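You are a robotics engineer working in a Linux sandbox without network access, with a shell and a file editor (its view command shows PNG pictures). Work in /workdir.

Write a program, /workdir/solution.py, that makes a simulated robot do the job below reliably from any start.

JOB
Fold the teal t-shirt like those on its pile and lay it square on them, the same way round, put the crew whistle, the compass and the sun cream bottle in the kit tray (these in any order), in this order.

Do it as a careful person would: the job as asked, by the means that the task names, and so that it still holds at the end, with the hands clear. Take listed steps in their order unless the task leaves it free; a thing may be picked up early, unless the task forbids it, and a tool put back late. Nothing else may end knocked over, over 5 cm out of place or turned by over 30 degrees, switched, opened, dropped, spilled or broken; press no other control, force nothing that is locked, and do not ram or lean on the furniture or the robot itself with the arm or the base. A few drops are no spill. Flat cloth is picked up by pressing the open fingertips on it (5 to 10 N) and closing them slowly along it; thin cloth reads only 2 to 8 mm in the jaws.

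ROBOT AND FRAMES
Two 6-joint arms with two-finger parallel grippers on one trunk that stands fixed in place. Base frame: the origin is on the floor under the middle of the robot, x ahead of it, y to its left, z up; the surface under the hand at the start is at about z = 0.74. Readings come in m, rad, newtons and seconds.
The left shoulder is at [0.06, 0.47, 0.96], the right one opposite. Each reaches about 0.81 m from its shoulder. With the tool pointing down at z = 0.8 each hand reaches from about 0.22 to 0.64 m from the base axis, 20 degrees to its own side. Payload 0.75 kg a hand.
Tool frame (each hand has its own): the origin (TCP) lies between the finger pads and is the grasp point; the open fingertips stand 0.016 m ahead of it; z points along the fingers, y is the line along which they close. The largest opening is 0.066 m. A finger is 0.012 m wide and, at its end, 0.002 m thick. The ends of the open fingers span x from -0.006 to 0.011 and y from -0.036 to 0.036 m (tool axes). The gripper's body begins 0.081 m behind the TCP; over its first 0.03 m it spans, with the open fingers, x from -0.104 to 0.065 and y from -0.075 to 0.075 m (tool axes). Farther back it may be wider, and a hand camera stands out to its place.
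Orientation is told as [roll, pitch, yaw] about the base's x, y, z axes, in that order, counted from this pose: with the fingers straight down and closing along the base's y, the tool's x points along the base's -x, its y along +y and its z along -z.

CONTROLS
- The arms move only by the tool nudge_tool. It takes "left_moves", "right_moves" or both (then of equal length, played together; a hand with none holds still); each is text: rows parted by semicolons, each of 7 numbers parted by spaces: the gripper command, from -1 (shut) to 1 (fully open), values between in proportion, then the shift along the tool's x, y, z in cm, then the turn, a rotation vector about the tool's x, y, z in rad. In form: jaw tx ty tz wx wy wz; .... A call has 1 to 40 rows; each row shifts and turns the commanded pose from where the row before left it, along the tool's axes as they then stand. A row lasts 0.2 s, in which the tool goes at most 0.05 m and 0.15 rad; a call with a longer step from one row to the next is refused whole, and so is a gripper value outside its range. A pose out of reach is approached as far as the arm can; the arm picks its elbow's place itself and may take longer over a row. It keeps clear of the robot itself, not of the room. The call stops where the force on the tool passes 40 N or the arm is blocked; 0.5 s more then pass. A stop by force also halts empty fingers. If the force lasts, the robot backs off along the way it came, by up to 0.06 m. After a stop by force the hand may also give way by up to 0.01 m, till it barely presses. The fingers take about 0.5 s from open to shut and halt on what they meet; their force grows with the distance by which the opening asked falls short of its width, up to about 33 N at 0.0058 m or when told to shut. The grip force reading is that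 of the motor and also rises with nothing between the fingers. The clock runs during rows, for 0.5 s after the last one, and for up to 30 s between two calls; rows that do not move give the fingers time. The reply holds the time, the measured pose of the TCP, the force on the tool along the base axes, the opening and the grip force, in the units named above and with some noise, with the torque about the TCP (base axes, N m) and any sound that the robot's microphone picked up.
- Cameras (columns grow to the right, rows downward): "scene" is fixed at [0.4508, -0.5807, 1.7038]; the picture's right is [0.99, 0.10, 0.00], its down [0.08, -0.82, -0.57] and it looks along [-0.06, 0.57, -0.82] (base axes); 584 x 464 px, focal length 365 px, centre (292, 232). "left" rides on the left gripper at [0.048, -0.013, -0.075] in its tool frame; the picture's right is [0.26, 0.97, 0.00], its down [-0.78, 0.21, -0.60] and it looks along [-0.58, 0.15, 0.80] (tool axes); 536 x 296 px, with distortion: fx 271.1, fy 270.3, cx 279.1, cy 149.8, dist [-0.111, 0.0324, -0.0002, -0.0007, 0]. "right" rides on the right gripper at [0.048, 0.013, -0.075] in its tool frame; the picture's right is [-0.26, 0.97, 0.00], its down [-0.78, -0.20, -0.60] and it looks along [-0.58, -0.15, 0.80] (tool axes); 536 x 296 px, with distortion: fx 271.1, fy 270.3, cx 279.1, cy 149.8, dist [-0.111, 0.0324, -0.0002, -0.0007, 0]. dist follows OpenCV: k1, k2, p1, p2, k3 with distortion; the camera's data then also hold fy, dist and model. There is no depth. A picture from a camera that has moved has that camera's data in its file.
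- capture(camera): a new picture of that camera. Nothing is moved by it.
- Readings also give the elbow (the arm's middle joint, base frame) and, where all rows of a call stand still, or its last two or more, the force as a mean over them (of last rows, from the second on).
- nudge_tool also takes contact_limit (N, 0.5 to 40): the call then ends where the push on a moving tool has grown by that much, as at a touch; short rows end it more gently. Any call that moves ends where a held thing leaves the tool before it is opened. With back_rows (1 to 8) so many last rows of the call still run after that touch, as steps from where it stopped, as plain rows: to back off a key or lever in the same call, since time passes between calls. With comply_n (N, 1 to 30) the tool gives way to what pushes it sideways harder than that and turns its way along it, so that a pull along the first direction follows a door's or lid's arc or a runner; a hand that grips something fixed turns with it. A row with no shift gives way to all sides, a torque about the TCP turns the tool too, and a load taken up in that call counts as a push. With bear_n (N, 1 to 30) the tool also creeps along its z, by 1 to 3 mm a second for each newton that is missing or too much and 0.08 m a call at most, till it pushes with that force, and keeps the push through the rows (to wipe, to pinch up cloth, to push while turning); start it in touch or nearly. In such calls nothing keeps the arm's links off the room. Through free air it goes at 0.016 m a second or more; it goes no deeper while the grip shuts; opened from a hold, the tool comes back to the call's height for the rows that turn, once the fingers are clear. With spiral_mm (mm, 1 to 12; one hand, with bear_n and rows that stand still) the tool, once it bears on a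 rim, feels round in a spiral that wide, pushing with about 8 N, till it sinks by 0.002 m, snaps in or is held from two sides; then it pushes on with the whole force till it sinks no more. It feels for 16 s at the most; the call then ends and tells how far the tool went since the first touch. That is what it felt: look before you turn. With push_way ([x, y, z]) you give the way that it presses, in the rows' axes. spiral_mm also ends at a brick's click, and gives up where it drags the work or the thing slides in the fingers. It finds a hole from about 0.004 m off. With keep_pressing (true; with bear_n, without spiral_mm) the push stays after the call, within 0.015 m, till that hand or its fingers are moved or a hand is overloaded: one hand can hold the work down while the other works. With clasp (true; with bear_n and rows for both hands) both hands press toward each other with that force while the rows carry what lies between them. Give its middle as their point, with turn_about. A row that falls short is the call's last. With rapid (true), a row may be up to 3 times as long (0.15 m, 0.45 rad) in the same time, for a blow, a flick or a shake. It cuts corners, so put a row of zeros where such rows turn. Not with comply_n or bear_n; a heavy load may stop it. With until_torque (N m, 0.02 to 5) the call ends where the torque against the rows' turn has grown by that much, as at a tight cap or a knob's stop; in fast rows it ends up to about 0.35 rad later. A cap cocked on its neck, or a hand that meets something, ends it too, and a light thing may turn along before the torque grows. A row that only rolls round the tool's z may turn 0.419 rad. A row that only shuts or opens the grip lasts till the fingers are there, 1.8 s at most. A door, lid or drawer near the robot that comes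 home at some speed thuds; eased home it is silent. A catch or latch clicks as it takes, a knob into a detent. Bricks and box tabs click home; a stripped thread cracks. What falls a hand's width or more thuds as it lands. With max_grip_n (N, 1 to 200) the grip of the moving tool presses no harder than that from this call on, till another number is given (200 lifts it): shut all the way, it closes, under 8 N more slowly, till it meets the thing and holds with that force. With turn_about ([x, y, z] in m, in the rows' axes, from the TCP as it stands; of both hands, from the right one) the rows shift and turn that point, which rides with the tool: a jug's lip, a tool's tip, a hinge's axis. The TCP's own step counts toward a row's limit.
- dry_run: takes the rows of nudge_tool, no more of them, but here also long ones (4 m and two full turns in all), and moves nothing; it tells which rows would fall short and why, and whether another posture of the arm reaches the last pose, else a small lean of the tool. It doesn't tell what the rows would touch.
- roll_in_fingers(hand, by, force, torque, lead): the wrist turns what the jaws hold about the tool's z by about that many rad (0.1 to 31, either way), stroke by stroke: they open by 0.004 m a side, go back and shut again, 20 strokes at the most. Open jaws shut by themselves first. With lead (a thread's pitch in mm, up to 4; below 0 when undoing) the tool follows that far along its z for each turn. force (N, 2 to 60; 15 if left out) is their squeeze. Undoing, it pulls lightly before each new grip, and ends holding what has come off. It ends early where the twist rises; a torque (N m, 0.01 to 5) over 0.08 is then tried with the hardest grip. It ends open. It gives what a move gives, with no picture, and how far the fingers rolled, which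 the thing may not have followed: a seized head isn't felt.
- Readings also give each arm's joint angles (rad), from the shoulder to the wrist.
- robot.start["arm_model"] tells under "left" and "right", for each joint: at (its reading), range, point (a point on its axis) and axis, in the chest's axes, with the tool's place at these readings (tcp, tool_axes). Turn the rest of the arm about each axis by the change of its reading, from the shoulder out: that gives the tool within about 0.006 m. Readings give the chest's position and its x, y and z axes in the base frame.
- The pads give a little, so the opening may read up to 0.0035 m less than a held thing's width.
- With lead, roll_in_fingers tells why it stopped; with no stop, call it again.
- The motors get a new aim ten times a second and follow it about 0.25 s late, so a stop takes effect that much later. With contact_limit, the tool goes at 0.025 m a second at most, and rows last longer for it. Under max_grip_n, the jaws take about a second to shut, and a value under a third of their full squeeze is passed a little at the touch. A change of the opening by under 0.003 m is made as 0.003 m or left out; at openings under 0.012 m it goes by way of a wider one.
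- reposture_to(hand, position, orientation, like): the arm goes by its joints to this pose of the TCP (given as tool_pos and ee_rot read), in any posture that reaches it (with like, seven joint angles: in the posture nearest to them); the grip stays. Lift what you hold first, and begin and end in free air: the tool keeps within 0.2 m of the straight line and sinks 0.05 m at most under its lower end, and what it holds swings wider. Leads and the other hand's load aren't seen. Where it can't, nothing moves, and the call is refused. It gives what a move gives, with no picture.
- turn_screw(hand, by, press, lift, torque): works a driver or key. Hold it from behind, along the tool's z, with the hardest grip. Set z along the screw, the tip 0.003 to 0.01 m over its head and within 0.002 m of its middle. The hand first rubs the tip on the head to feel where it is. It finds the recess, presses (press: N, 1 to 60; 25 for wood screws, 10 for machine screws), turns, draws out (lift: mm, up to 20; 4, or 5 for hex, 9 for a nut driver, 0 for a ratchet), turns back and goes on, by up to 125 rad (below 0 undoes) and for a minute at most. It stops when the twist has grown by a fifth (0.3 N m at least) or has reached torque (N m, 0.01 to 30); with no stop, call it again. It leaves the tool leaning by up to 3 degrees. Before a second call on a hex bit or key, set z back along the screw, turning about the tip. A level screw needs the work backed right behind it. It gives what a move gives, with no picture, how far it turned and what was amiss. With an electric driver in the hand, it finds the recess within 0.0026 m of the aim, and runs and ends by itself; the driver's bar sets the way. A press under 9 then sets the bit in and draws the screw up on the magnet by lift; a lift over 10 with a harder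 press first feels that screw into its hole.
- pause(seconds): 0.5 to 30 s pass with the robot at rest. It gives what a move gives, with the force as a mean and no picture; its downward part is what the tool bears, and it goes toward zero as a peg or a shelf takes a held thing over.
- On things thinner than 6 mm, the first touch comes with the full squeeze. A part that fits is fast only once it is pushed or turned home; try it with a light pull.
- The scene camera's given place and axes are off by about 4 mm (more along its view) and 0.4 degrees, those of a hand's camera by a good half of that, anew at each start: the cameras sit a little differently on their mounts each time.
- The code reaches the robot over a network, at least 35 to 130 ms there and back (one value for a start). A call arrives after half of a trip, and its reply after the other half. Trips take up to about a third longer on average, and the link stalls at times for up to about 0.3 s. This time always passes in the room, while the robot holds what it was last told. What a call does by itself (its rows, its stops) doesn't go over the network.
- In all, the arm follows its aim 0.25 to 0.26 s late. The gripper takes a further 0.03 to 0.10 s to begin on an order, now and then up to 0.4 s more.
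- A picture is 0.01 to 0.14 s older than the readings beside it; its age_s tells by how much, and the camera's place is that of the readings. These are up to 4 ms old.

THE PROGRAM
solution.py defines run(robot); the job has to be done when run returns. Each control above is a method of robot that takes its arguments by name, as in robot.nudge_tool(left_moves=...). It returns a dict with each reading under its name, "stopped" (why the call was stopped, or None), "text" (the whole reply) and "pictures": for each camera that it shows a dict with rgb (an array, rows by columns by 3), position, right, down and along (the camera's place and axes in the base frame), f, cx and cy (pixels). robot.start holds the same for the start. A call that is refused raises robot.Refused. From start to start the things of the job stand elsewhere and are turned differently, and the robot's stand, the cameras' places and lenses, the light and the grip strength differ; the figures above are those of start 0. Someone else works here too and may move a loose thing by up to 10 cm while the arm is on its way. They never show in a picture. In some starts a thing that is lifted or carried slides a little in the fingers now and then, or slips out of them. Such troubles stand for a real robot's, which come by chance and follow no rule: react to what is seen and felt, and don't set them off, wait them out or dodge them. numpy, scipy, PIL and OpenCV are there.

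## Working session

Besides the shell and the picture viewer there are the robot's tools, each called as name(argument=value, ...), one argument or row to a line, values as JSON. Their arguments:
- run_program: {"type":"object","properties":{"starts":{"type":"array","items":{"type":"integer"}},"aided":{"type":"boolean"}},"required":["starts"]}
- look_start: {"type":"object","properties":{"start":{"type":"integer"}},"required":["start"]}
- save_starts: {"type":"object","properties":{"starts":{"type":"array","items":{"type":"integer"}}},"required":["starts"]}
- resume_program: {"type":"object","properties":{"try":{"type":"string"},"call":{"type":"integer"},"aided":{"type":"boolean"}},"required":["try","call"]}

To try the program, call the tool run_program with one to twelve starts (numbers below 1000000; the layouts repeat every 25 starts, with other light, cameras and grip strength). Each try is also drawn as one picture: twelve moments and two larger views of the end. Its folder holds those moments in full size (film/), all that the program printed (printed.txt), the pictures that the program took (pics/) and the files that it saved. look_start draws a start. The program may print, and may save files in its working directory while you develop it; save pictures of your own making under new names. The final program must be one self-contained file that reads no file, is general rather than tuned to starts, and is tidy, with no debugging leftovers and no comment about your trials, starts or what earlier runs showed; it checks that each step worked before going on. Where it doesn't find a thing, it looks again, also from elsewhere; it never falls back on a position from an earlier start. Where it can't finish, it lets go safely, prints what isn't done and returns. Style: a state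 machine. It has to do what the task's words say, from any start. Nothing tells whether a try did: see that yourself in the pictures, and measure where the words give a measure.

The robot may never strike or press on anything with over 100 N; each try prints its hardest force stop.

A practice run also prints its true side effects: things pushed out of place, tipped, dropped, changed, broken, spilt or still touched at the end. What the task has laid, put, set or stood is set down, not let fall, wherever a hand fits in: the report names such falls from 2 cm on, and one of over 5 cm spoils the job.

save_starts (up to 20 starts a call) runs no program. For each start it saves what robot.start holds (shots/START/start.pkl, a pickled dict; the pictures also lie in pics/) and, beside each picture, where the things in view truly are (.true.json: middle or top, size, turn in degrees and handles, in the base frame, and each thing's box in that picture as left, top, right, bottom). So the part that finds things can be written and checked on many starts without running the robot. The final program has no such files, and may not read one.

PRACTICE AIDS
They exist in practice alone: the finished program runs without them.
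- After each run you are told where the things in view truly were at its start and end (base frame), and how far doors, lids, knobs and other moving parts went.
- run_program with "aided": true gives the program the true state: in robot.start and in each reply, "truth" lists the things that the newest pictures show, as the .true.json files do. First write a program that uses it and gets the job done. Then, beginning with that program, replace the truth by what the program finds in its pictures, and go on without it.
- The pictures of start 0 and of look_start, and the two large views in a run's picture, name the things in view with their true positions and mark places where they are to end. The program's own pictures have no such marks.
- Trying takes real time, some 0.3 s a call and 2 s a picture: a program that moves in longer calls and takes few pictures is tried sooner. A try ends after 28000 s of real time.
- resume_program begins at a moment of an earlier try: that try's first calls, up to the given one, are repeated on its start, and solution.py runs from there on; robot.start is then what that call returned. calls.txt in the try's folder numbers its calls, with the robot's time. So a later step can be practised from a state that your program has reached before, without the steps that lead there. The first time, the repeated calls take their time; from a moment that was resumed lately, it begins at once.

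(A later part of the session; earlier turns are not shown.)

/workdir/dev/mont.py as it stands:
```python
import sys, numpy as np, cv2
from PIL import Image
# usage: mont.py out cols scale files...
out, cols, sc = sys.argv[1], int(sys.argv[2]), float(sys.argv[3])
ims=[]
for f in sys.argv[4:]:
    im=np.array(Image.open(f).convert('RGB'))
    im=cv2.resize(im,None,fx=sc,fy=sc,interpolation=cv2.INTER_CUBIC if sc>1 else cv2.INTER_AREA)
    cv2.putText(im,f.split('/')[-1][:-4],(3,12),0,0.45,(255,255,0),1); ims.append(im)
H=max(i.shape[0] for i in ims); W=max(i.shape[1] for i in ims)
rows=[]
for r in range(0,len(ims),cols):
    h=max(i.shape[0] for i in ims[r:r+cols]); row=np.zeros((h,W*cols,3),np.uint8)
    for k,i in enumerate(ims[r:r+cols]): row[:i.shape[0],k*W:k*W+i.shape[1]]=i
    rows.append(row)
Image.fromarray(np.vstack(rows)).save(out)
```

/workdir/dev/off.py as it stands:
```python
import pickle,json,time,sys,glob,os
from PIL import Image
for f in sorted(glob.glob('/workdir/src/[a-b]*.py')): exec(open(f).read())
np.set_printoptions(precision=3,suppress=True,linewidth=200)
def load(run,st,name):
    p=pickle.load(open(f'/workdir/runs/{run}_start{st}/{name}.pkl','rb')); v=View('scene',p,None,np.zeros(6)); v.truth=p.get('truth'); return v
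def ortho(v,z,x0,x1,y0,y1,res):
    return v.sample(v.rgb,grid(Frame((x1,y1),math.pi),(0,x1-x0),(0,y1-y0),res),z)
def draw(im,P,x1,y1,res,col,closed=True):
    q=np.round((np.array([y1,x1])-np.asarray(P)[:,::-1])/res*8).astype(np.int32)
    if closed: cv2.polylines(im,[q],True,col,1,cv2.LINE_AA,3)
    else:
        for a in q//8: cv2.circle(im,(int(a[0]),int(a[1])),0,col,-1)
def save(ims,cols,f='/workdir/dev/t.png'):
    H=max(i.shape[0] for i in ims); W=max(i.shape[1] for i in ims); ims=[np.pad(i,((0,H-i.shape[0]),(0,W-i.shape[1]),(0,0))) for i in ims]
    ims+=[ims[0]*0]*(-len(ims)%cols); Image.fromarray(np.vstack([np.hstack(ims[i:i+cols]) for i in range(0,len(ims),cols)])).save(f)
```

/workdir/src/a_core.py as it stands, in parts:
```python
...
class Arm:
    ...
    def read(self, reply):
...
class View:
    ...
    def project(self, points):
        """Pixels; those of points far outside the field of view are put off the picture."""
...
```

View /workdir/dev/t.png

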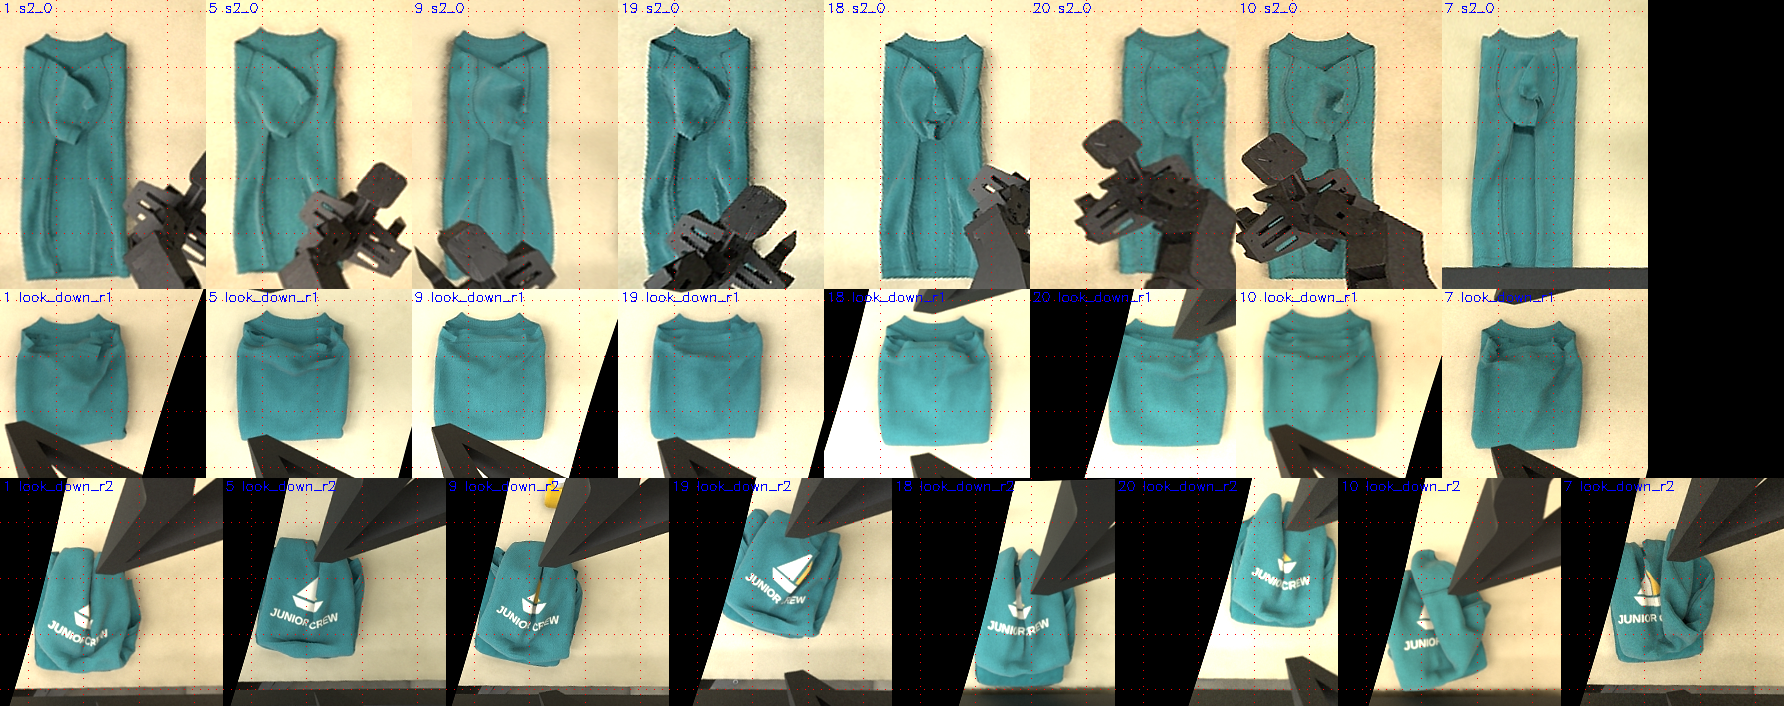

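```bash
cd /workdir; R=runs/016_start; python - <<'EOF'
exec(open('/workdir/dev/off.py').read())
ims=[]
for st in (1,5,9,19,10,7):
    v=load('016',st,'s5_0'); c=v.project(np.array([0.46,-0.32,0.92])).astype(int); im=np.pad(v.rgb,((100,100),(100,100),(0,0)))[c[1]+100-90:c[1]+190,c[0]+10:c[0]+190]
    ims.append(cv2.resize(im,None,fx=1.6,fy=1.6,interpolation=cv2.INTER_CUBIC))
for st in (1,5,9,19,10,7):
    im=load('016',st,'side0').rgb[0:220,120:420]; ims.append(cv2.resize(im,(288,211)))
for n in ('t1l','t2l','t3l','t4l','t5l','t5'):
    ims.append(cv2.resize(np.array(Image.open(f'/workdir/runs/009_start17/{n}.png')),(288,200)))
save(ims,6)
EOF
grep -A12 "PINCH tr" runs/016_start5/log.txt | cut -c1-140
```

```text
PINCH tr {'r': 0.006}
lay_on_pil c62 t=102/672 r [0.447 0.005 1.049] e=[-0. -0.  3.] tilt=26 F=[ 3.  3. -2.] gap=0.006 
lay_on_pil c63 t=108/740 r [ 0.492 -0.329  1.042] e=[ 1. -3. -5.] tilt=0 F=[10.  2.  3.] gap=0.0049 
     s5_0 c64 [[0.48, -0.267, 0.841], [0.467, -0.386, 0.845], [0.495, -0.301, 0.927], [0.483, -0.374, 0.919]] [0.449, -0.326, 0.849] 1.066
lay_on_pil c65 t=112/804 r [ 0.28  -0.289  0.803] e=[-0.  2.  3.] tilt=17 F=[0. 0. 3.] gap=0.0047 
   laid 0.013492871977222827 [-0.0877 -0.0117] 0.0047
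lay_on_pil c66 t=114/822 r [ 0.267 -0.288  0.901] e=[-1.  1.  1.] tilt=17 F=[ 0.  0. -5.] gap=0.0348 
look_down  c67 t=120/828 r [ 0.346 -0.309  1.068] e=[ 2. -2. -2.] tilt=20 F=[-5. -1. -3.] gap=0.0637 
run        c69 t=128/835 l [ 0.356 -0.04   0.841] e=[-1.  0.  1.] tilt=34 F=[-3.  6.  1.] gap=0.0655 
park       c71 t=133/839 l [0.299 0.501 0.978] e=[-1.  1. -2.] tilt=0 F=[ 1.  0. -3.] gap=0.0356 
park       c71 t=133/839 r [ 0.298 -0.497  0.979] e=[-2.  3. -1.] tilt=0 F=[ 6. -0.  3.] gap=0.0364 
     s6_0 c72 [[0.45, -0.23, 0.784], [0.431, -0.395, 0.789], [0.402, -0.27, 0.802], [0.392, -0.364, 0.8]] [0.438, -0.314, 0.783] 0.826
RESULT [-0.001 -0.009] neck [ 0.083 -0.006] [[0.089, -0.087], [0.085, 0.089], [-0.092, 0.072], [-0.09, -0.098]] 0.826
```

View /workdir/dev/t.png

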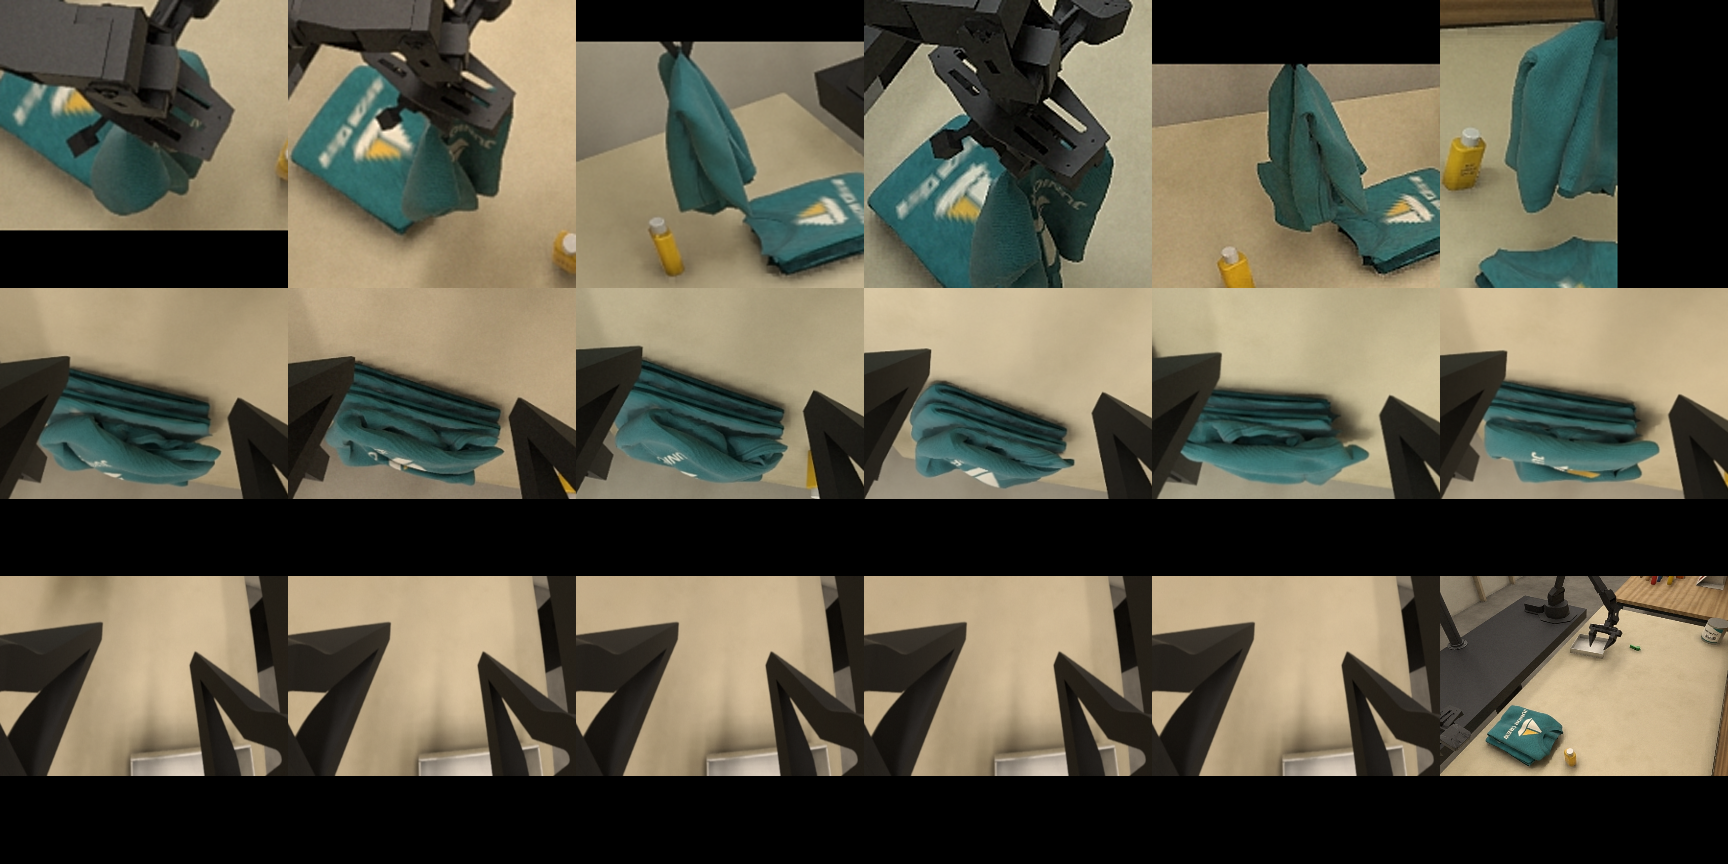

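```bash
cd /workdir; cat dev/e6.py; ls runs/008_start17 | tr '\n' ' '; cut -c1-170 runs/008_start17/log.txt | grep "^ " ; python dev/mont.py dev/t.png 4 0.75 $(ls runs/008_start17/*.png | grep -v film | head -8)
```

```text
def run(robot):
    b=Bot(robot); b.snap('scene','t0'); R=b.R; h='right'; pile=b.thing('folded teal t-shirt'); log(pile)
    b.move({'left':[K(0.40,0.30,0.86,-math.pi/2,(0,-0.7),0.066)]},'eye')
    def look(n): b.snap('scene',n); b.snap('left',n+'l')
    look('t0')
    b.pinch({h:((0.375+0.04,0.05),np.array([-1,0]),-math.pi/2,(0.1,0))},0.056,top=0.02,rows=5,name='tr')
    b.move({h:[R.at(z=0.77)]},'lift',step=0.02); look('t1')
    b.move({h:[R.at(z=0.82,dx=0.015)]},'lift',step=0.02); look('t2')
    b.move({h:[R.at(z=0.77,dx=-0.04)]},'down',step=0.02); look('t3')
    # turn about a point behind the packet's middle
    c=R.key[:2]+[0.16,0]; ks=[]
    for t in np.linspace(0,math.pi/2,7)[1:]:
        ks.append(R.at(xy=c+0.16*np.array([-math.cos(t),-math.sin(t)])+np.array([-0.16,0.0])*t/(math.pi/2),yaw=-math.pi/2+t,lean=(0,0)))
    b.move({h:ks},'turn',step=0.02); look('t4')
    px,py=pile['centre'][:2]
    b.move({h:[R.at(z=0.84,y=py+0.14,x=px),R.at(z=0.84,y=py+0.06,x=px)]},'climb',step=0.02); look('t5')
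    b.move({h:[R.at(z=0.81,y=py+0.0),R.at(z=0.80,y=py-0.09)]},'drag',step=0.02); look('t6')
    b.let_go({h:(0,-1)},gap=0.035); b.park([h]); look('t7')
calls.txt film film.png log.txt pics printed.txt solution.py t0.pkl t0.png t0l.pkl t0l.png t1.pkl t1.png t1l.pkl t1l.png t2.pkl t2.png t2l.pkl t2l.png t3.pkl t3.png t3l.pkl t3l.png t4.pkl t4.png t4l.pkl t4l.png t5.pkl t5.png t5l.pkl t5l.png t6.pkl t6.png t6l.pkl t6l.png t7.pkl t7.png t7l.pkl t7l.png tr_0r.pkl tr_0r.png tr_1r.pkl tr_1r.png     t0 c1 [[0.588, 0.026, 0.755], [0.564, 0.06, 0.748], [0.507, 0.031, 0.762], [0.516, 0.105, 0.751]] [0.596, 0.048, 0.742] 0.786
    t0 c3 [[0.588, 0.026, 0.755], [0.564, 0.06, 0.748], [0.507, 0.031, 0.762], [0.516, 0.105, 0.751]] [0.596, 0.048, 0.742] 0.786
    t1 c12 [[0.585, 0.025, 0.753], [0.563, 0.059, 0.746], [0.504, 0.03, 0.761], [0.515, 0.104, 0.751]] [0.594, 0.046, 0.742] 0.803
    t2 c15 [[0.58, 0.025, 0.752], [0.558, 0.058, 0.746], [0.5, 0.028, 0.764], [0.511, 0.103, 0.752]] [0.588, 0.044, 0.742] 0.846
    t3 c18 [[0.565, 0.02, 0.753], [0.544, 0.055, 0.746], [0.483, 0.029, 0.761], [0.499, 0.103, 0.752]] [0.575, 0.04, 0.742] 0.807
    t4 c21 [[0.497, 0.038, 0.753], [0.457, 0.035, 0.746], [0.455, -0.032, 0.761], [0.394, 0.014, 0.752]] [0.484, 0.056, 0.742] 0.805
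    t5 c24 [[0.42, -0.094, 0.745], [0.384, -0.105, 0.745], [0.4, -0.163, 0.772], [0.329, -0.14, 0.754]] [0.406, -0.081, 0.742] 0.874
    t6 c27 [[0.405, -0.206, 0.789], [0.372, -0.219, 0.788], [0.394, -0.28, 0.804], [0.317, -0.259, 0.793]] [0.386, -0.187, 0.775] 0.841
    t7 c31 [[0.405, -0.206, 0.789], [0.372, -0.219, 0.788], [0.394, -0.281, 0.804], [0.317, -0.259, 0.793]] [0.386, -0.188, 0.775] 0.82
```

View /workdir/dev/t.png

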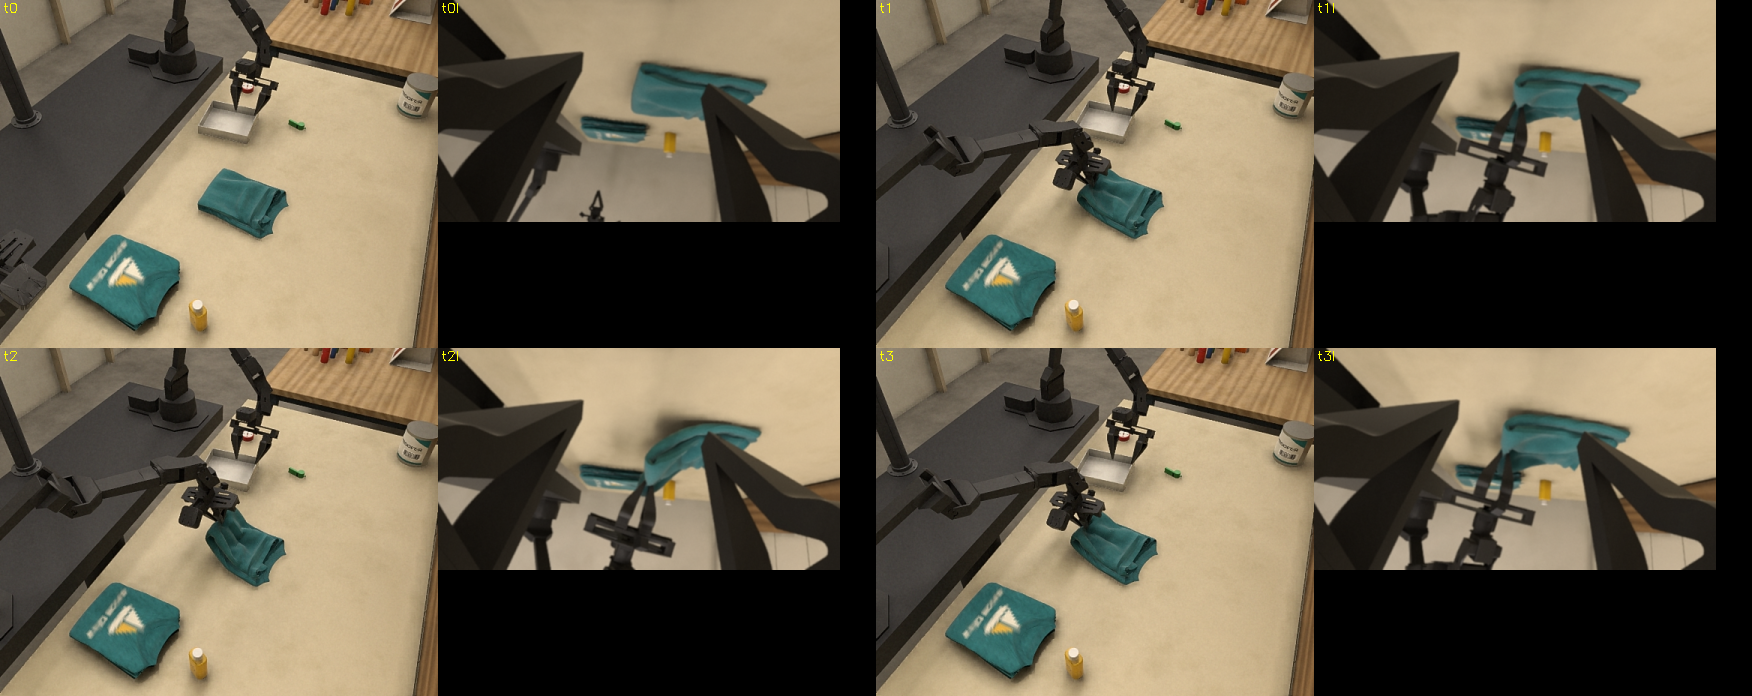

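```bash
cd /workdir && ls && wc -l src/* dev/*.py && cat src/a_core.py
```

```text
dev
pics
runs
shots
solution.py
src
start0
   360 src/a_core.py
   149 src/b_shirt.py
   269 src/c_cloth.py
    51 dev/cal1.py
    36 dev/cal2.py
    35 dev/cal3.py
    13 dev/cal4.py
    30 dev/e1.py
    10 dev/e10.py
    24 dev/e11.py
    15 dev/e12.py
    25 dev/e13.py
    30 dev/e2.py
    30 dev/e3.py
    79 dev/e4.py
    21 dev/e5.py
    18 dev/e6.py
    15 dev/e7.py
    57 dev/e8.py
    58 dev/e9.py
    37 dev/fake.py
    22 dev/fit.py
    14 dev/fit2.py
    21 dev/grid.py
    26 dev/kin.py
    83 dev/lib0.py
   123 dev/lib1.py
   159 dev/lib2.py
    16 dev/mont.py
    21 dev/montage.py
    16 dev/off.py
    17 dev/plat.py
    31 dev/rect.py
    43 dev/shim.py
    20 dev/t1.py
     6 dev/t2.py
     6 dev/tail.py
    23 dev/tops.py
  2009 total
"""Folds the teal t-shirt onto its pile, then packs the whistle, the compass and the sun cream in the kit tray.

The shirt lies face down with its collar away from the robot. Its sides are folded in and its hem is brought up to
the shoulders; the packet is then lifted by its fold, turned round and laid face up on the pile. The hand cameras
and the arms' joint readings are first calibrated against the outline of the flat shirt.
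"""
import math

import cv2
import numpy as np
from scipy.spatial.transform import Rotation

TABLE = 0.74
FINGERTIP = 0.016                      # fingertips ahead of the TCP
OPEN = 0.066
HANDS = ('left', 'right')
SIDE = {'left': 1, 'right': -1}
DOWN = np.diag([-1.0, 1.0, -1.0])      # the tool's axes with the fingers straight down


class Failed(Exception):
    """A step cannot be done."""


# ---------------------------------------------------------------- geometry

def turn(vector):
    return cv2.Rodrigues(np.asarray(vector, float))[0]


def turn_of(matrix):
    return Rotation.from_matrix(matrix).as_rotvec()


def heading(angle):
    return np.array([math.cos(angle), math.sin(angle)])


def wrap(angle, period=2 * math.pi):
    return (angle + period / 2) % period - period / 2


def unit(vectors):
    return vectors / (np.linalg.norm(vectors, axis=-1, keepdims=True) + 1e-12)


def tool_axes(yaw, lean):
    return turn([lean[1], -lean[0], 0.0]) @ turn([0.0, 0.0, yaw]) @ DOWN


class Frame:
    """A frame on the table: u runs along its heading, v to the left of that."""

    def __init__(self, origin, angle):
        self.origin, self.angle = np.array(origin, float), float(angle)
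        self.u, self.v = heading(angle), heading(angle + math.pi / 2)

    def at(self, u, v):
        return self.origin + u * self.u + v * self.v

    def world(self, points):
        return self.origin + np.asarray(points) @ np.array([self.u, self.v])

    def local(self, points):
        return (np.asarray(points)[..., :2] - self.origin) @ np.array([self.u, self.v]).T

    def moved(self, u=0.0, v=0.0, angle=0.0):
        return Frame(self.at(u, v), self.angle + angle)


class Pose:
    """A hand's aim: the point between its fingertips, its yaw, where its fingers lean to (rad) and its gap."""

    def __init__(self, xy, z, yaw=0.0, lean=(0.0, 0.0), gap=0.0):
        self.xy, self.z, self.yaw, self.lean, self.gap = np.array(xy, float), z, yaw, np.array(lean, float), gap

    @property
    def point(self):
        return np.r_[self.xy, self.z]

    def but(self, by=(0.0, 0.0), up=0.0, **changes):
        pose = Pose(**{**vars(self), **changes})
        pose.xy += by
        pose.z += up
        return pose

    def toward(self, other, part):
        return Pose(**{name: mine + (vars(other)[name] - mine) * part for name, mine in vars(self).items()})


# ---------------------------------------------------------------- arms

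class Arm:
    """One arm's kinematics. It turns poses into rows, allowing for the joints' offsets, friction and sag."""

    JOINTS = [0, 1, 3, 4, 5, 6]

    def __init__(self, name, start):
        model, chest = start['arm_model'][name], np.array(start['chest position'])
        self.name, self.side = name, SIDE[name]
        self.home_angles = np.array(model['at'])[self.JOINTS]
        self.pivots = np.array(model['point'])[self.JOINTS] + chest
        self.joint_axes = unit(np.array(model['axis'])[self.JOINTS])
        self.home_tcp = np.array(model['tcp']) + chest
        self.home_axes = Rotation.from_matrix(np.array(model['tool_axes']).T).as_matrix()
        self.shoulder = self.pivots[1]
        self.offsets = np.zeros(6)     # true joint angles less their readings
        self.play = np.zeros(6)        # which way each joint last moved, -1 to 1
        self.read(start)
        self.goal = Pose(self.tip[:2], self.tip[2], gap=self.gap if self.gap > 0.012 else 0.0)
        self.stand()

    def read(self, reply):
        self.readings = np.array(reply[self.name + '_joint angles'])[self.JOINTS]
        self.force = np.array(reply.get(self.name + '_mean force', reply[self.name + '_force']))
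        self.gap = reply[self.name + '_finger_gap']
        self.told_tcp = np.array(reply[self.name + '_tool_pos'])
        self.told_axes = Rotation.from_euler('xyz', reply[self.name + '_ee_rot']).as_matrix() @ DOWN
        tcp, self.axes, _ = self.forward(self.readings + self.offsets)
        self.tip = tcp + FINGERTIP * self.axes[:, 2]

    def forward(self, angles):
        """The TCP, the tool's axes and the Jacobian."""
        rotation, shift, axes, pivots = np.eye(3), np.zeros(3), [], []
        for axis, pivot, angle in zip(self.joint_axes, self.pivots, angles - self.home_angles):
            axes.append(rotation @ axis)
            pivots.append(rotation @ pivot + shift)
            step = turn(axis * angle)
            shift, rotation = shift + rotation @ (pivot - step @ pivot), rotation @ step
        tcp, axes = rotation @ self.home_tcp + shift, np.array(axes)
        return tcp, rotation @ self.home_axes, np.vstack([np.cross(axes, tcp - np.array(pivots)).T, axes.T])

    def inverse(self, tcp, axes, angles):
        for _ in range(20):
            at, now, jacobian = self.forward(angles)
            error = np.r_[tcp - at, turn_of(axes @ now.T)]
            if np.abs(error).max() < 2e-5:
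                break
            angles = angles + np.linalg.solve(jacobian.T @ jacobian + 1e-5 * np.eye(6), jacobian.T @ error)
        return angles

    def radius(self, xy):
        return float(np.linalg.norm(xy[:2] - self.shoulder[:2]))

    def give(self, xy):
        """How far the hand yields for each newton that it presses down with."""
        return self.radius(xy) ** 2 / 360

    def reach_to_spare(self, tip, axes):
        upper, fore, hand = 0.3059, 0.3, 0.2 + FINGERTIP
        wrist = tip - hand * axes[:, 2] - self.shoulder
        span = np.linalg.norm(wrist)
        raised = math.acos(np.clip((upper ** 2 + span ** 2 - fore ** 2) / (2 * upper * span), -1, 1))
        return min(0.592 - span, 0.1 * (math.asin(wrist[2] / span) + raised - 0.21))

    def place(self, pose):
        """The TCP and axes for a pose, with the fingers leant outward as far as reaching it needs."""
        outward = unit(pose.xy - self.shoulder[:2])

        def fits(tilt):
            return self.reach_to_spare(pose.point, tool_axes(pose.yaw, pose.lean + outward * tilt)) >= 0

        low = high = 0.0
        while not fits(high) and high < 1.0:
            low, high = high, high + 0.1
        while high - low > 1e-3:
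            middle = (low + high) / 2
            low, high = (low, middle) if fits(middle) else (middle, high)
        axes = tool_axes(pose.yaw, pose.lean + outward * high)
        return pose.point - FINGERTIP * axes[:, 2], axes

    def friction(self, xy):
        return np.array([0.0032, 0.011 + 0.018 * self.radius(xy), 0.0105, 0.0025, 0.0045, 0.004])

    def command_for(self, xy):
        sag = np.array([0.0, 0.048 * self.radius(xy), 0.008, 0.0, 0.0, 0.0])
        return self.forward(self.angles - self.offsets + self.friction(xy) * self.play - sag)[:2]

    def settle(self):
        """Takes the command to be the one under which the arm would rest where it is."""
        self.angles = self.readings + self.offsets
        self.command = self.command_for(self.tip)

    def stand(self):
        """Makes the present pose the goal, as after a stop."""
        self.play[:] = 0
        self.settle()
        lean = unit(self.axes[:2, 2]) * math.acos(min(1.0, -self.axes[2, 2]))
        level = tool_axes(0.0, lean).T @ self.axes
        yaw = self.goal.yaw + wrap(-math.atan2(level[1, 0], level[0, 0]) - self.goal.yaw)
        self.goal = Pose(self.tip[:2], self.tip[2], yaw, lean, self.goal.gap)

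    def steps_to(self, pose, step):
        places = [self.place(self.goal.toward(pose, part)) for part in np.linspace(0, 1, 7)]
        longest = max(max(np.linalg.norm(b[0] - a[0]) / step, np.linalg.norm(turn_of(a[1].T @ b[1])) / 0.13)
                      for a, b in zip(places, places[1:]))
        return max(1, math.ceil(6 * longest))

    def aim(self, pose):
        angles = self.inverse(*self.place(pose), self.angles)
        self.play = np.clip(self.play + (angles - self.angles) / (0.3 * self.friction(pose.xy)), -1, 1)
        self.angles, self.goal = angles, pose
        return self.command_for(pose.xy)

    def rows_needed(self, command):
        return max(1, math.ceil(max(np.linalg.norm(command[0] - self.command[0]) / 0.0495,
                                    np.linalg.norm(turn_of(self.command[1].T @ command[1])) / 0.149)))

    def rows(self, command, count):
        tcp, axes = self.command
        shift, spin = (command[0] - tcp) / count, turn_of(axes.T @ command[1]) / count
        self.command = command
        jaw = np.clip(2 * self.goal.gap / OPEN - 1, -1, 1)
        return ['%.3f %.4f %.4f %.4f %.5f %.5f %.5f' % (jaw, *(100 * shift @ axes @ turn(spin * i)), *spin)
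                for i in range(count)]


# ---------------------------------------------------------------- pictures

class View:
    """A picture and the place of its camera. A hand's camera is placed through the joint readings."""

    def __init__(self, camera, picture, arm, errors):
        self.camera, self.rgb, self.arm = camera, np.asarray(picture['rgb']), arm
        self.lens = np.array([[picture['f'], 0, picture['cx']],
                              [0, picture.get('fy', picture['f']), picture['cy']], [0, 0, 1.0]])
        self.distortion = np.array(picture.get('dist', np.zeros(5)), float)
        self.mount = np.array(picture['position'])
        self.mount_axes = np.array([picture['right'], picture['down'], picture['along']]).T
        if arm:
            self.readings = arm.readings
            self.mount = arm.told_axes.T @ (self.mount - arm.told_tcp)
            self.mount_axes = arm.told_axes.T @ self.mount_axes
        self.position, self.axes = self.placed(errors)

    def placed(self, errors):
        """The camera's place and axes, given its mount's turn and shift and, on a hand, the joints' offsets."""
        position, axes = self.mount + errors[3:6], turn(errors[:3]) @ self.mount_axes
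        if not self.arm:
            return position, axes
        tcp, tool, _ = self.arm.forward(self.readings + errors[6:])
        return tcp + tool @ position, tool @ axes

    def rays(self, pixels):
        """Directions in the camera's own axes."""
        pixels = np.asarray(pixels, float).reshape(-1, 1, 2) + 0.5
        flat = cv2.undistortPoints(pixels, self.lens, self.distortion).reshape(-1, 2)
        return np.c_[flat, np.ones(len(flat))]

    def on_level(self, pixels, z):
        return meet_level(self.position, self.rays(pixels) @ self.axes.T, z)

    def project(self, points):
        """Pixels; those of points far outside the field of view are put off the picture."""
        seen = (np.asarray(points, float) - self.position) @ self.axes
        depth = np.maximum(seen[..., 2], 1e-4)
        x, y = np.clip(seen[..., 0] / depth, -2, 2), np.clip(seen[..., 1] / depth, -2, 2)
        k1, k2, p1, p2, k3 = self.distortion
        r2 = x * x + y * y
        gain = np.where(r2 < 2.5, 1 + r2 * (k1 + r2 * (k2 + r2 * k3)), 1.0)
        x, y = x * gain + 2 * p1 * x * y + p2 * (r2 + 2 * x * x), y * gain + p1 * (r2 + 2 * y * y) + 2 * p2 * x * y
        return np.stack([x, y], -1) * self.lens.diagonal()[:2] + self.lens[:2, 2] - 0.5

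    def sample(self, image, xy, z):
        """The image's values at a grid of places on a level; 0 where they are out of view."""
        pixels = self.project(np.dstack([xy, np.full(xy.shape[:2], z)])).astype(np.float32)
        return cv2.remap(image, pixels[..., 0], pixels[..., 1], cv2.INTER_LINEAR)


def meet_level(position, rays, z):
    return position[:2] + rays[:, :2] * ((z - position[2]) / np.minimum(rays[:, 2], -1e-3))[:, None]


def grid(frame, u_range, v_range, cell):
    u, v = np.meshgrid(np.arange(*u_range, cell), np.arange(*v_range, cell), indexing='ij')
    return frame.world(np.dstack([u, v]))


def square(size):
    return np.ones((size, size), np.uint8)


# ---------------------------------------------------------------- the robot

class Rig:
    """Moves the hands through poses and takes pictures."""

    def __init__(self, robot):
        self.robot = robot
        self.arms = {hand: Arm(hand, robot.start) for hand in HANDS}
        self.errors = {'scene': np.zeros(6), 'left': np.zeros(12), 'right': np.zeros(12)}
        self.reply, self.stopped = robot.start, None

    def take(self, reply):
        for arm in self.arms.values():
            arm.read(reply)
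        self.reply = reply
        return reply

    def correct(self, errors):
        self.errors = errors
        for hand, arm in self.arms.items():
            arm.offsets = errors[hand][6:]
            arm.read(self.reply)
            arm.settle()
            arm.goal = arm.goal.but(xy=arm.tip[:2], z=arm.tip[2])

    def look(self, camera):
        picture = self.robot.capture(camera=camera)['pictures'][camera]
        return View(camera, picture, self.arms.get(camera), self.errors[camera])

    def move(self, paths, step=0.04, loaded=False, **options):
        """Takes each hand through its list of poses, in time with the other. False if the move was stopped."""
        arms = [self.arms[hand] for hand in paths]
        rows = {hand: [] for hand in paths}
        for i in range(max(map(len, paths.values()))):
            legs = [(arm, arm.goal, path[min(i, len(path) - 1)]) for arm, path in zip(arms, paths.values())]
            steps = max(arm.steps_to(end, step) for arm, _, end in legs)
            for j in range(1, steps + 1):
                commands = [arm.aim(begin.toward(end, j / steps)) for arm, begin, end in legs]
                count = max(arm.rows_needed(command) for arm, command in zip(arms, commands))
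                for arm, command in zip(arms, commands):
                    rows[arm.name] += arm.rows(command, count)
        for i in range(0, len(rows[arms[0].name]), 40):
            moves = {hand + '_moves': '; '.join(rows[hand][i:i + 40]) for hand in paths}
            self.stopped = self.take(self.robot.nudge_tool(**moves, **options))['stopped']
            if self.stopped:
                break
        for arm in arms:
            if self.stopped:
                arm.stand()
            elif not loaded:
                arm.settle()
        return not self.stopped

    def clears_body(self, hand, pose):
        """Whether the controller would take the hand straight to the pose."""
        arm = self.arms[hand]
        tcp, axes = arm.forward(arm.inverse(*arm.place(pose), arm.angles) - arm.offsets)[:2]
        row = '%.3f %.3f %.3f %.3f %.4f %.4f %.4f' % (2 * pose.gap / OPEN - 1, *(100 * (tcp - arm.told_tcp) @ arm.told_axes),
                                                      *turn_of(arm.told_axes.T @ axes))
        return 'body' not in self.robot.dry_run(**{hand + '_moves': row})['text']

    def look_down(self, hand, xy, z, yaw=None):
        """A picture from a hand's camera at this height right above a place, which then shows clear of the fingers."""
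        arm = self.arms[hand]
        yaw = arm.side * math.pi / 2 if yaw is None else yaw
        pose = Pose(xy, z - 0.09, yaw, -0.36 * heading(yaw), OPEN)
        pose = pose.but(by=-(arm.place(pose)[1] @ (0.048, -0.013 * arm.side, -0.075 - FINGERTIP))[:2])
        self.move({hand: [arm.goal.but(z=max(0.92, arm.goal.z)), pose]})
        return self.look(hand)

    def park(self, hands=HANDS):
        """Lifts the hands and takes them out of the scene camera's way."""
        paths = {}
        for hand in hands:
            goal = self.arms[hand].goal
            paths[hand] = [goal.but(z=max(0.92, goal.z)), Pose((0.30, 0.5 * SIDE[hand]), 0.98, gap=0.036)]
        self.move(paths)
```

```bash
cd /workdir && cat src/b_shirt.py
```

```text
# ---------------------------------------------------------------- seeing the shirt

CLOTH = TABLE + 0.003                  # the height of the flat shirt's outline
HALF_OUTLINE = np.array([(0.0, 0.0), (0.0, 0.1665), (0.263, 0.1663), (0.2476, 0.2034), (0.3424, 0.2626),
                         (0.4005, 0.1632), (0.4458, 0.0513), (0.435, 0.0)])     # from the hem's middle to the neck's
OUTLINE = np.vstack([HALF_OUTLINE[1:], HALF_OUTLINE[-2:0:-1] * (1, -1)])


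def cloth_and_table(view):
    """Masks of the teal cloth, of the bare table and of what is dark, as the robot is."""
    red, green, blue = cv2.GaussianBlur(view.rgb, (0, 0), 0.6).astype(np.float32).transpose(2, 0, 1)
    light = (red + green + blue) / 3 + 1
    teal = ((green + blue) / 2 - red) / light
    cloth = (teal > 0.3) & (light > 28) & (blue > 0.72 * green)
    table = (teal < 0.08) & (red > 75) & (red > blue)
    dark = (teal < 0.3) & (light < 48)
    return cloth.astype(np.uint8), table.astype(np.uint8), dark.astype(np.uint8)


def cloth_edge(view):
    """Pixels where the cloth borders on the table, and the outward direction at each."""
    cloth, table, dark = cloth_and_table(view)
    clear = (cv2.dilate(table, square(7)) > 0) & (cv2.dilate(cv2.erode(dark, square(3)), square(9)) == 0)
    clear[:4] = clear[-4:] = clear[:, :4] = clear[:, -4:] = False
    rims = [rim[:, 0] for rim in cv2.findContours(cloth, cv2.RETR_LIST, cv2.CHAIN_APPROX_NONE)[0] if len(rim) > 40]
    pixels = np.vstack(rims + [np.zeros((1, 2), int)])
    pixels = pixels[clear[pixels[:, 1], pixels[:, 0]]]
    if len(pixels) == 0:
        return np.zeros((0, 2)), np.zeros((0, 2))
    red = view.rgb[..., 0].astype(np.float32)
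    outward = unit(np.stack(np.gradient(cv2.GaussianBlur(red, (0, 0), 1.5))[::-1], -1)[pixels[:, 1], pixels[:, 0]])
    along = np.arange(-3, 4.1, 0.5)
    probes = (pixels[:, None] + outward[:, None] * along[:, None]).astype(np.float32)
    rise = np.clip(np.diff(cv2.remap(red, probes[..., 0], probes[..., 1], cv2.INTER_LINEAR)), 0, None) ** 2
    return pixels + outward * (rise @ (along[1:] - 0.25) / (rise.sum(1) + 1e-6))[:, None], outward


def cloth_outline(view, z=CLOTH):
    """The cloth's edge laid on a level: pixels, places and outward normals."""
    pixels, outward = cloth_edge(view)
    if len(pixels) == 0:
        return pixels, pixels, pixels
    places = view.on_level(pixels, z)
    tangents = unit(view.on_level(pixels + outward[:, ::-1] * (1, -1), z) - places)
    normals = tangents[:, ::-1] * (1, -1)
    normals *= np.sign(((view.on_level(pixels + outward, z) - places) * normals).sum(1))[:, None]
    return pixels, places, normals


def match_outline(points, normals, outline):
    """For each point, the nearest side of the outline that faces its way: distance, a point on it, its normal."""
    sides = np.roll(outline, -1, 0) - outline
    facing = unit(sides)[:, ::-1] * (-1, 1)
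    offsets = points[:, None] - outline
    part = np.clip((offsets * sides).sum(-1) / (sides * sides).sum(-1), 0, 1)
    distance = np.linalg.norm(offsets - part[..., None] * sides, axis=-1) + (normals @ facing.T < 0.7)
    nearest = distance.argmin(1)
    return distance.min(1), outline[nearest], facing[nearest]


def find_flat_shirt(view):
    """The frame of the spread shirt, with its origin at the middle of the hem, or None."""
    cloth, table, _ = cloth_and_table(view)
    cell, margin = 0.005, np.array([0.03, 0.29])
    pattern = np.zeros((102, 116), np.uint8)
    cv2.fillPoly(pattern, [np.round((OUTLINE + margin)[:, ::-1] / cell).astype(np.int32)], 1)
    pattern = 2.0 * pattern.astype(np.float32) - cv2.dilate(pattern, square(9))
    best, found = 0.4 * np.abs(pattern).sum(), None
    for angle in np.radians(np.arange(-24, 25, 4)):
        places = grid(Frame((0.0, 0.0), angle), (0.0, 0.95), (-0.7, 0.7), cell)
        seen = view.sample(cloth.astype(np.float32) - table, places, CLOTH)
        _, score, _, (column, row) = cv2.minMaxLoc(cv2.matchTemplate(seen, pattern, cv2.TM_CCORR))
        if score > best:
            best, found = score, Frame(places[row, column], angle).moved(*margin)
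    return found


def calibrate(views, shirt):
    """Fits the shirt's frame, the cameras' mounts and the joints' offsets to the shirt's outline in all views.

    Gives the frame, the errors by camera, and the share of each camera's edge that fits.
    """
    spread = np.r_[[0.1] * 3, [0.007] * 3, [0.004] * 3,
                   np.tile(np.r_[[0.005] * 3, [0.0025] * 3, 0.02, 0.012, 0.01, 0.06, 0.02, 0.04], 2)]
    spans = {'scene': np.arange(3, 9), 'left': np.arange(9, 21), 'right': np.arange(21, 33)}
    shots = []
    for view in views:
        pixels, places, normals = cloth_outline(view)
        normals = normals @ np.array([shirt.u, shirt.v]).T
        keep = match_outline(shirt.local(places), normals, OUTLINE)[0] < 0.04
        keep &= np.linalg.norm(shirt.local(places) - (0.44, 0.0), axis=1) > 0.06
        if view.arm:
            keep &= np.linalg.norm(places - view.position[:2], axis=1) < 0.35
        if keep.sum() > 20:
            shots.append((view, view.rays(pixels[keep][::3]), normals[keep][::3]))

    def laid(view, rays, values):
        position, axes = view.placed(values[3:])
        return shirt.moved(*values[:3]).local(meet_level(position, rays @ axes.T, CLOTH))

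    values, fits = np.zeros(33), {}
    for tolerance in [0.02] * 3 + [0.01] * 2 + [0.004] * 3 + [0.002] * 3:
        normal, pull = np.diag((0.003 / spread) ** 2), (0.003 / spread) ** 2 * values
        fits = {camera: [] for camera in spans}
        for view, rays, normals in shots:
            own = np.r_[0, 1, 2, spans[view.camera]]
            points = laid(view, rays, values[own])
            distance, anchor, facing = match_outline(points, normals, OUTLINE)
            weight = (1.0 if view.arm else 0.5) / (1 + (distance / tolerance) ** 2)
            slope = np.stack([((laid(view, rays, values[own] + 1e-5 * nudge) - points) * facing).sum(1) / 1e-5
                              for nudge in np.eye(len(own))], 1)
            normal[np.ix_(own, own)] += slope.T @ (slope * weight[:, None])
            pull[own] += slope.T @ (weight * ((points - anchor) * facing).sum(1))
            fits[view.camera] += list(distance < 0.004)
        values -= np.linalg.solve(normal, pull)
    return (shirt.moved(*values[:3]), {camera: values[span] for camera, span in spans.items()},
            {camera: np.mean(fit or [0.0]) for camera, fit in fits.items()})


def rectangle(u0, u1, half_width):
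    return np.array([(u0, half_width), (u1, half_width), (u1, -half_width), (u0, -half_width)])


def fit_outline(views, frame, outline, centre, radius, z=CLOTH, reach=0.03, turn_spread=0.05):
    """Moves the frame so that the outline lies on the cloth's edge within a radius of a point of the frame.

    Gives the new frame and the length of edge that fits along u and along v.
    """
    seen = [cloth_outline(view, z)[1:] for view in views]
    places, normals = (np.vstack(part) for part in zip(*seen))
    near = np.linalg.norm(frame.local(places) - centre, axis=1) < radius
    places, normals = places[near], normals[near]
    if len(places) < 10:
        return frame, np.zeros(2)
    pivot, outline = frame.moved(*centre), outline - centre
    prior, values = (0.01 / np.array([0.02, 0.02, turn_spread])) ** 2, np.zeros(3)
    for tolerance in reach * np.array([1, 1, 0.5, 0.25, 0.15, 0.1, 0.1]):
        fitted = pivot.moved(*values)
        points = fitted.local(places)
        distance, anchor, facing = match_outline(points, normals @ np.array([fitted.u, fitted.v]).T, outline)
        weight = 1 / (1 + (distance / tolerance) ** 2) ** 2
        slope = np.c_[facing, points[:, 0] * facing[:, 1] - points[:, 1] * facing[:, 0]]
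        values += np.linalg.solve(slope.T @ (slope * weight[:, None]) + np.diag(prior),
                                  slope.T @ (weight * ((points - anchor) * facing).sum(1)) - prior * values)
    good = distance < 0.005
    cells = [np.unique(np.round(points[good & (np.abs(facing[:, 1 - i]) > 0.4)] / 0.004), axis=0) for i in (0, 1)]
    return pivot.moved(*values).moved(*-np.asarray(centre)), 0.004 * np.array([len(c) for c in cells])
```

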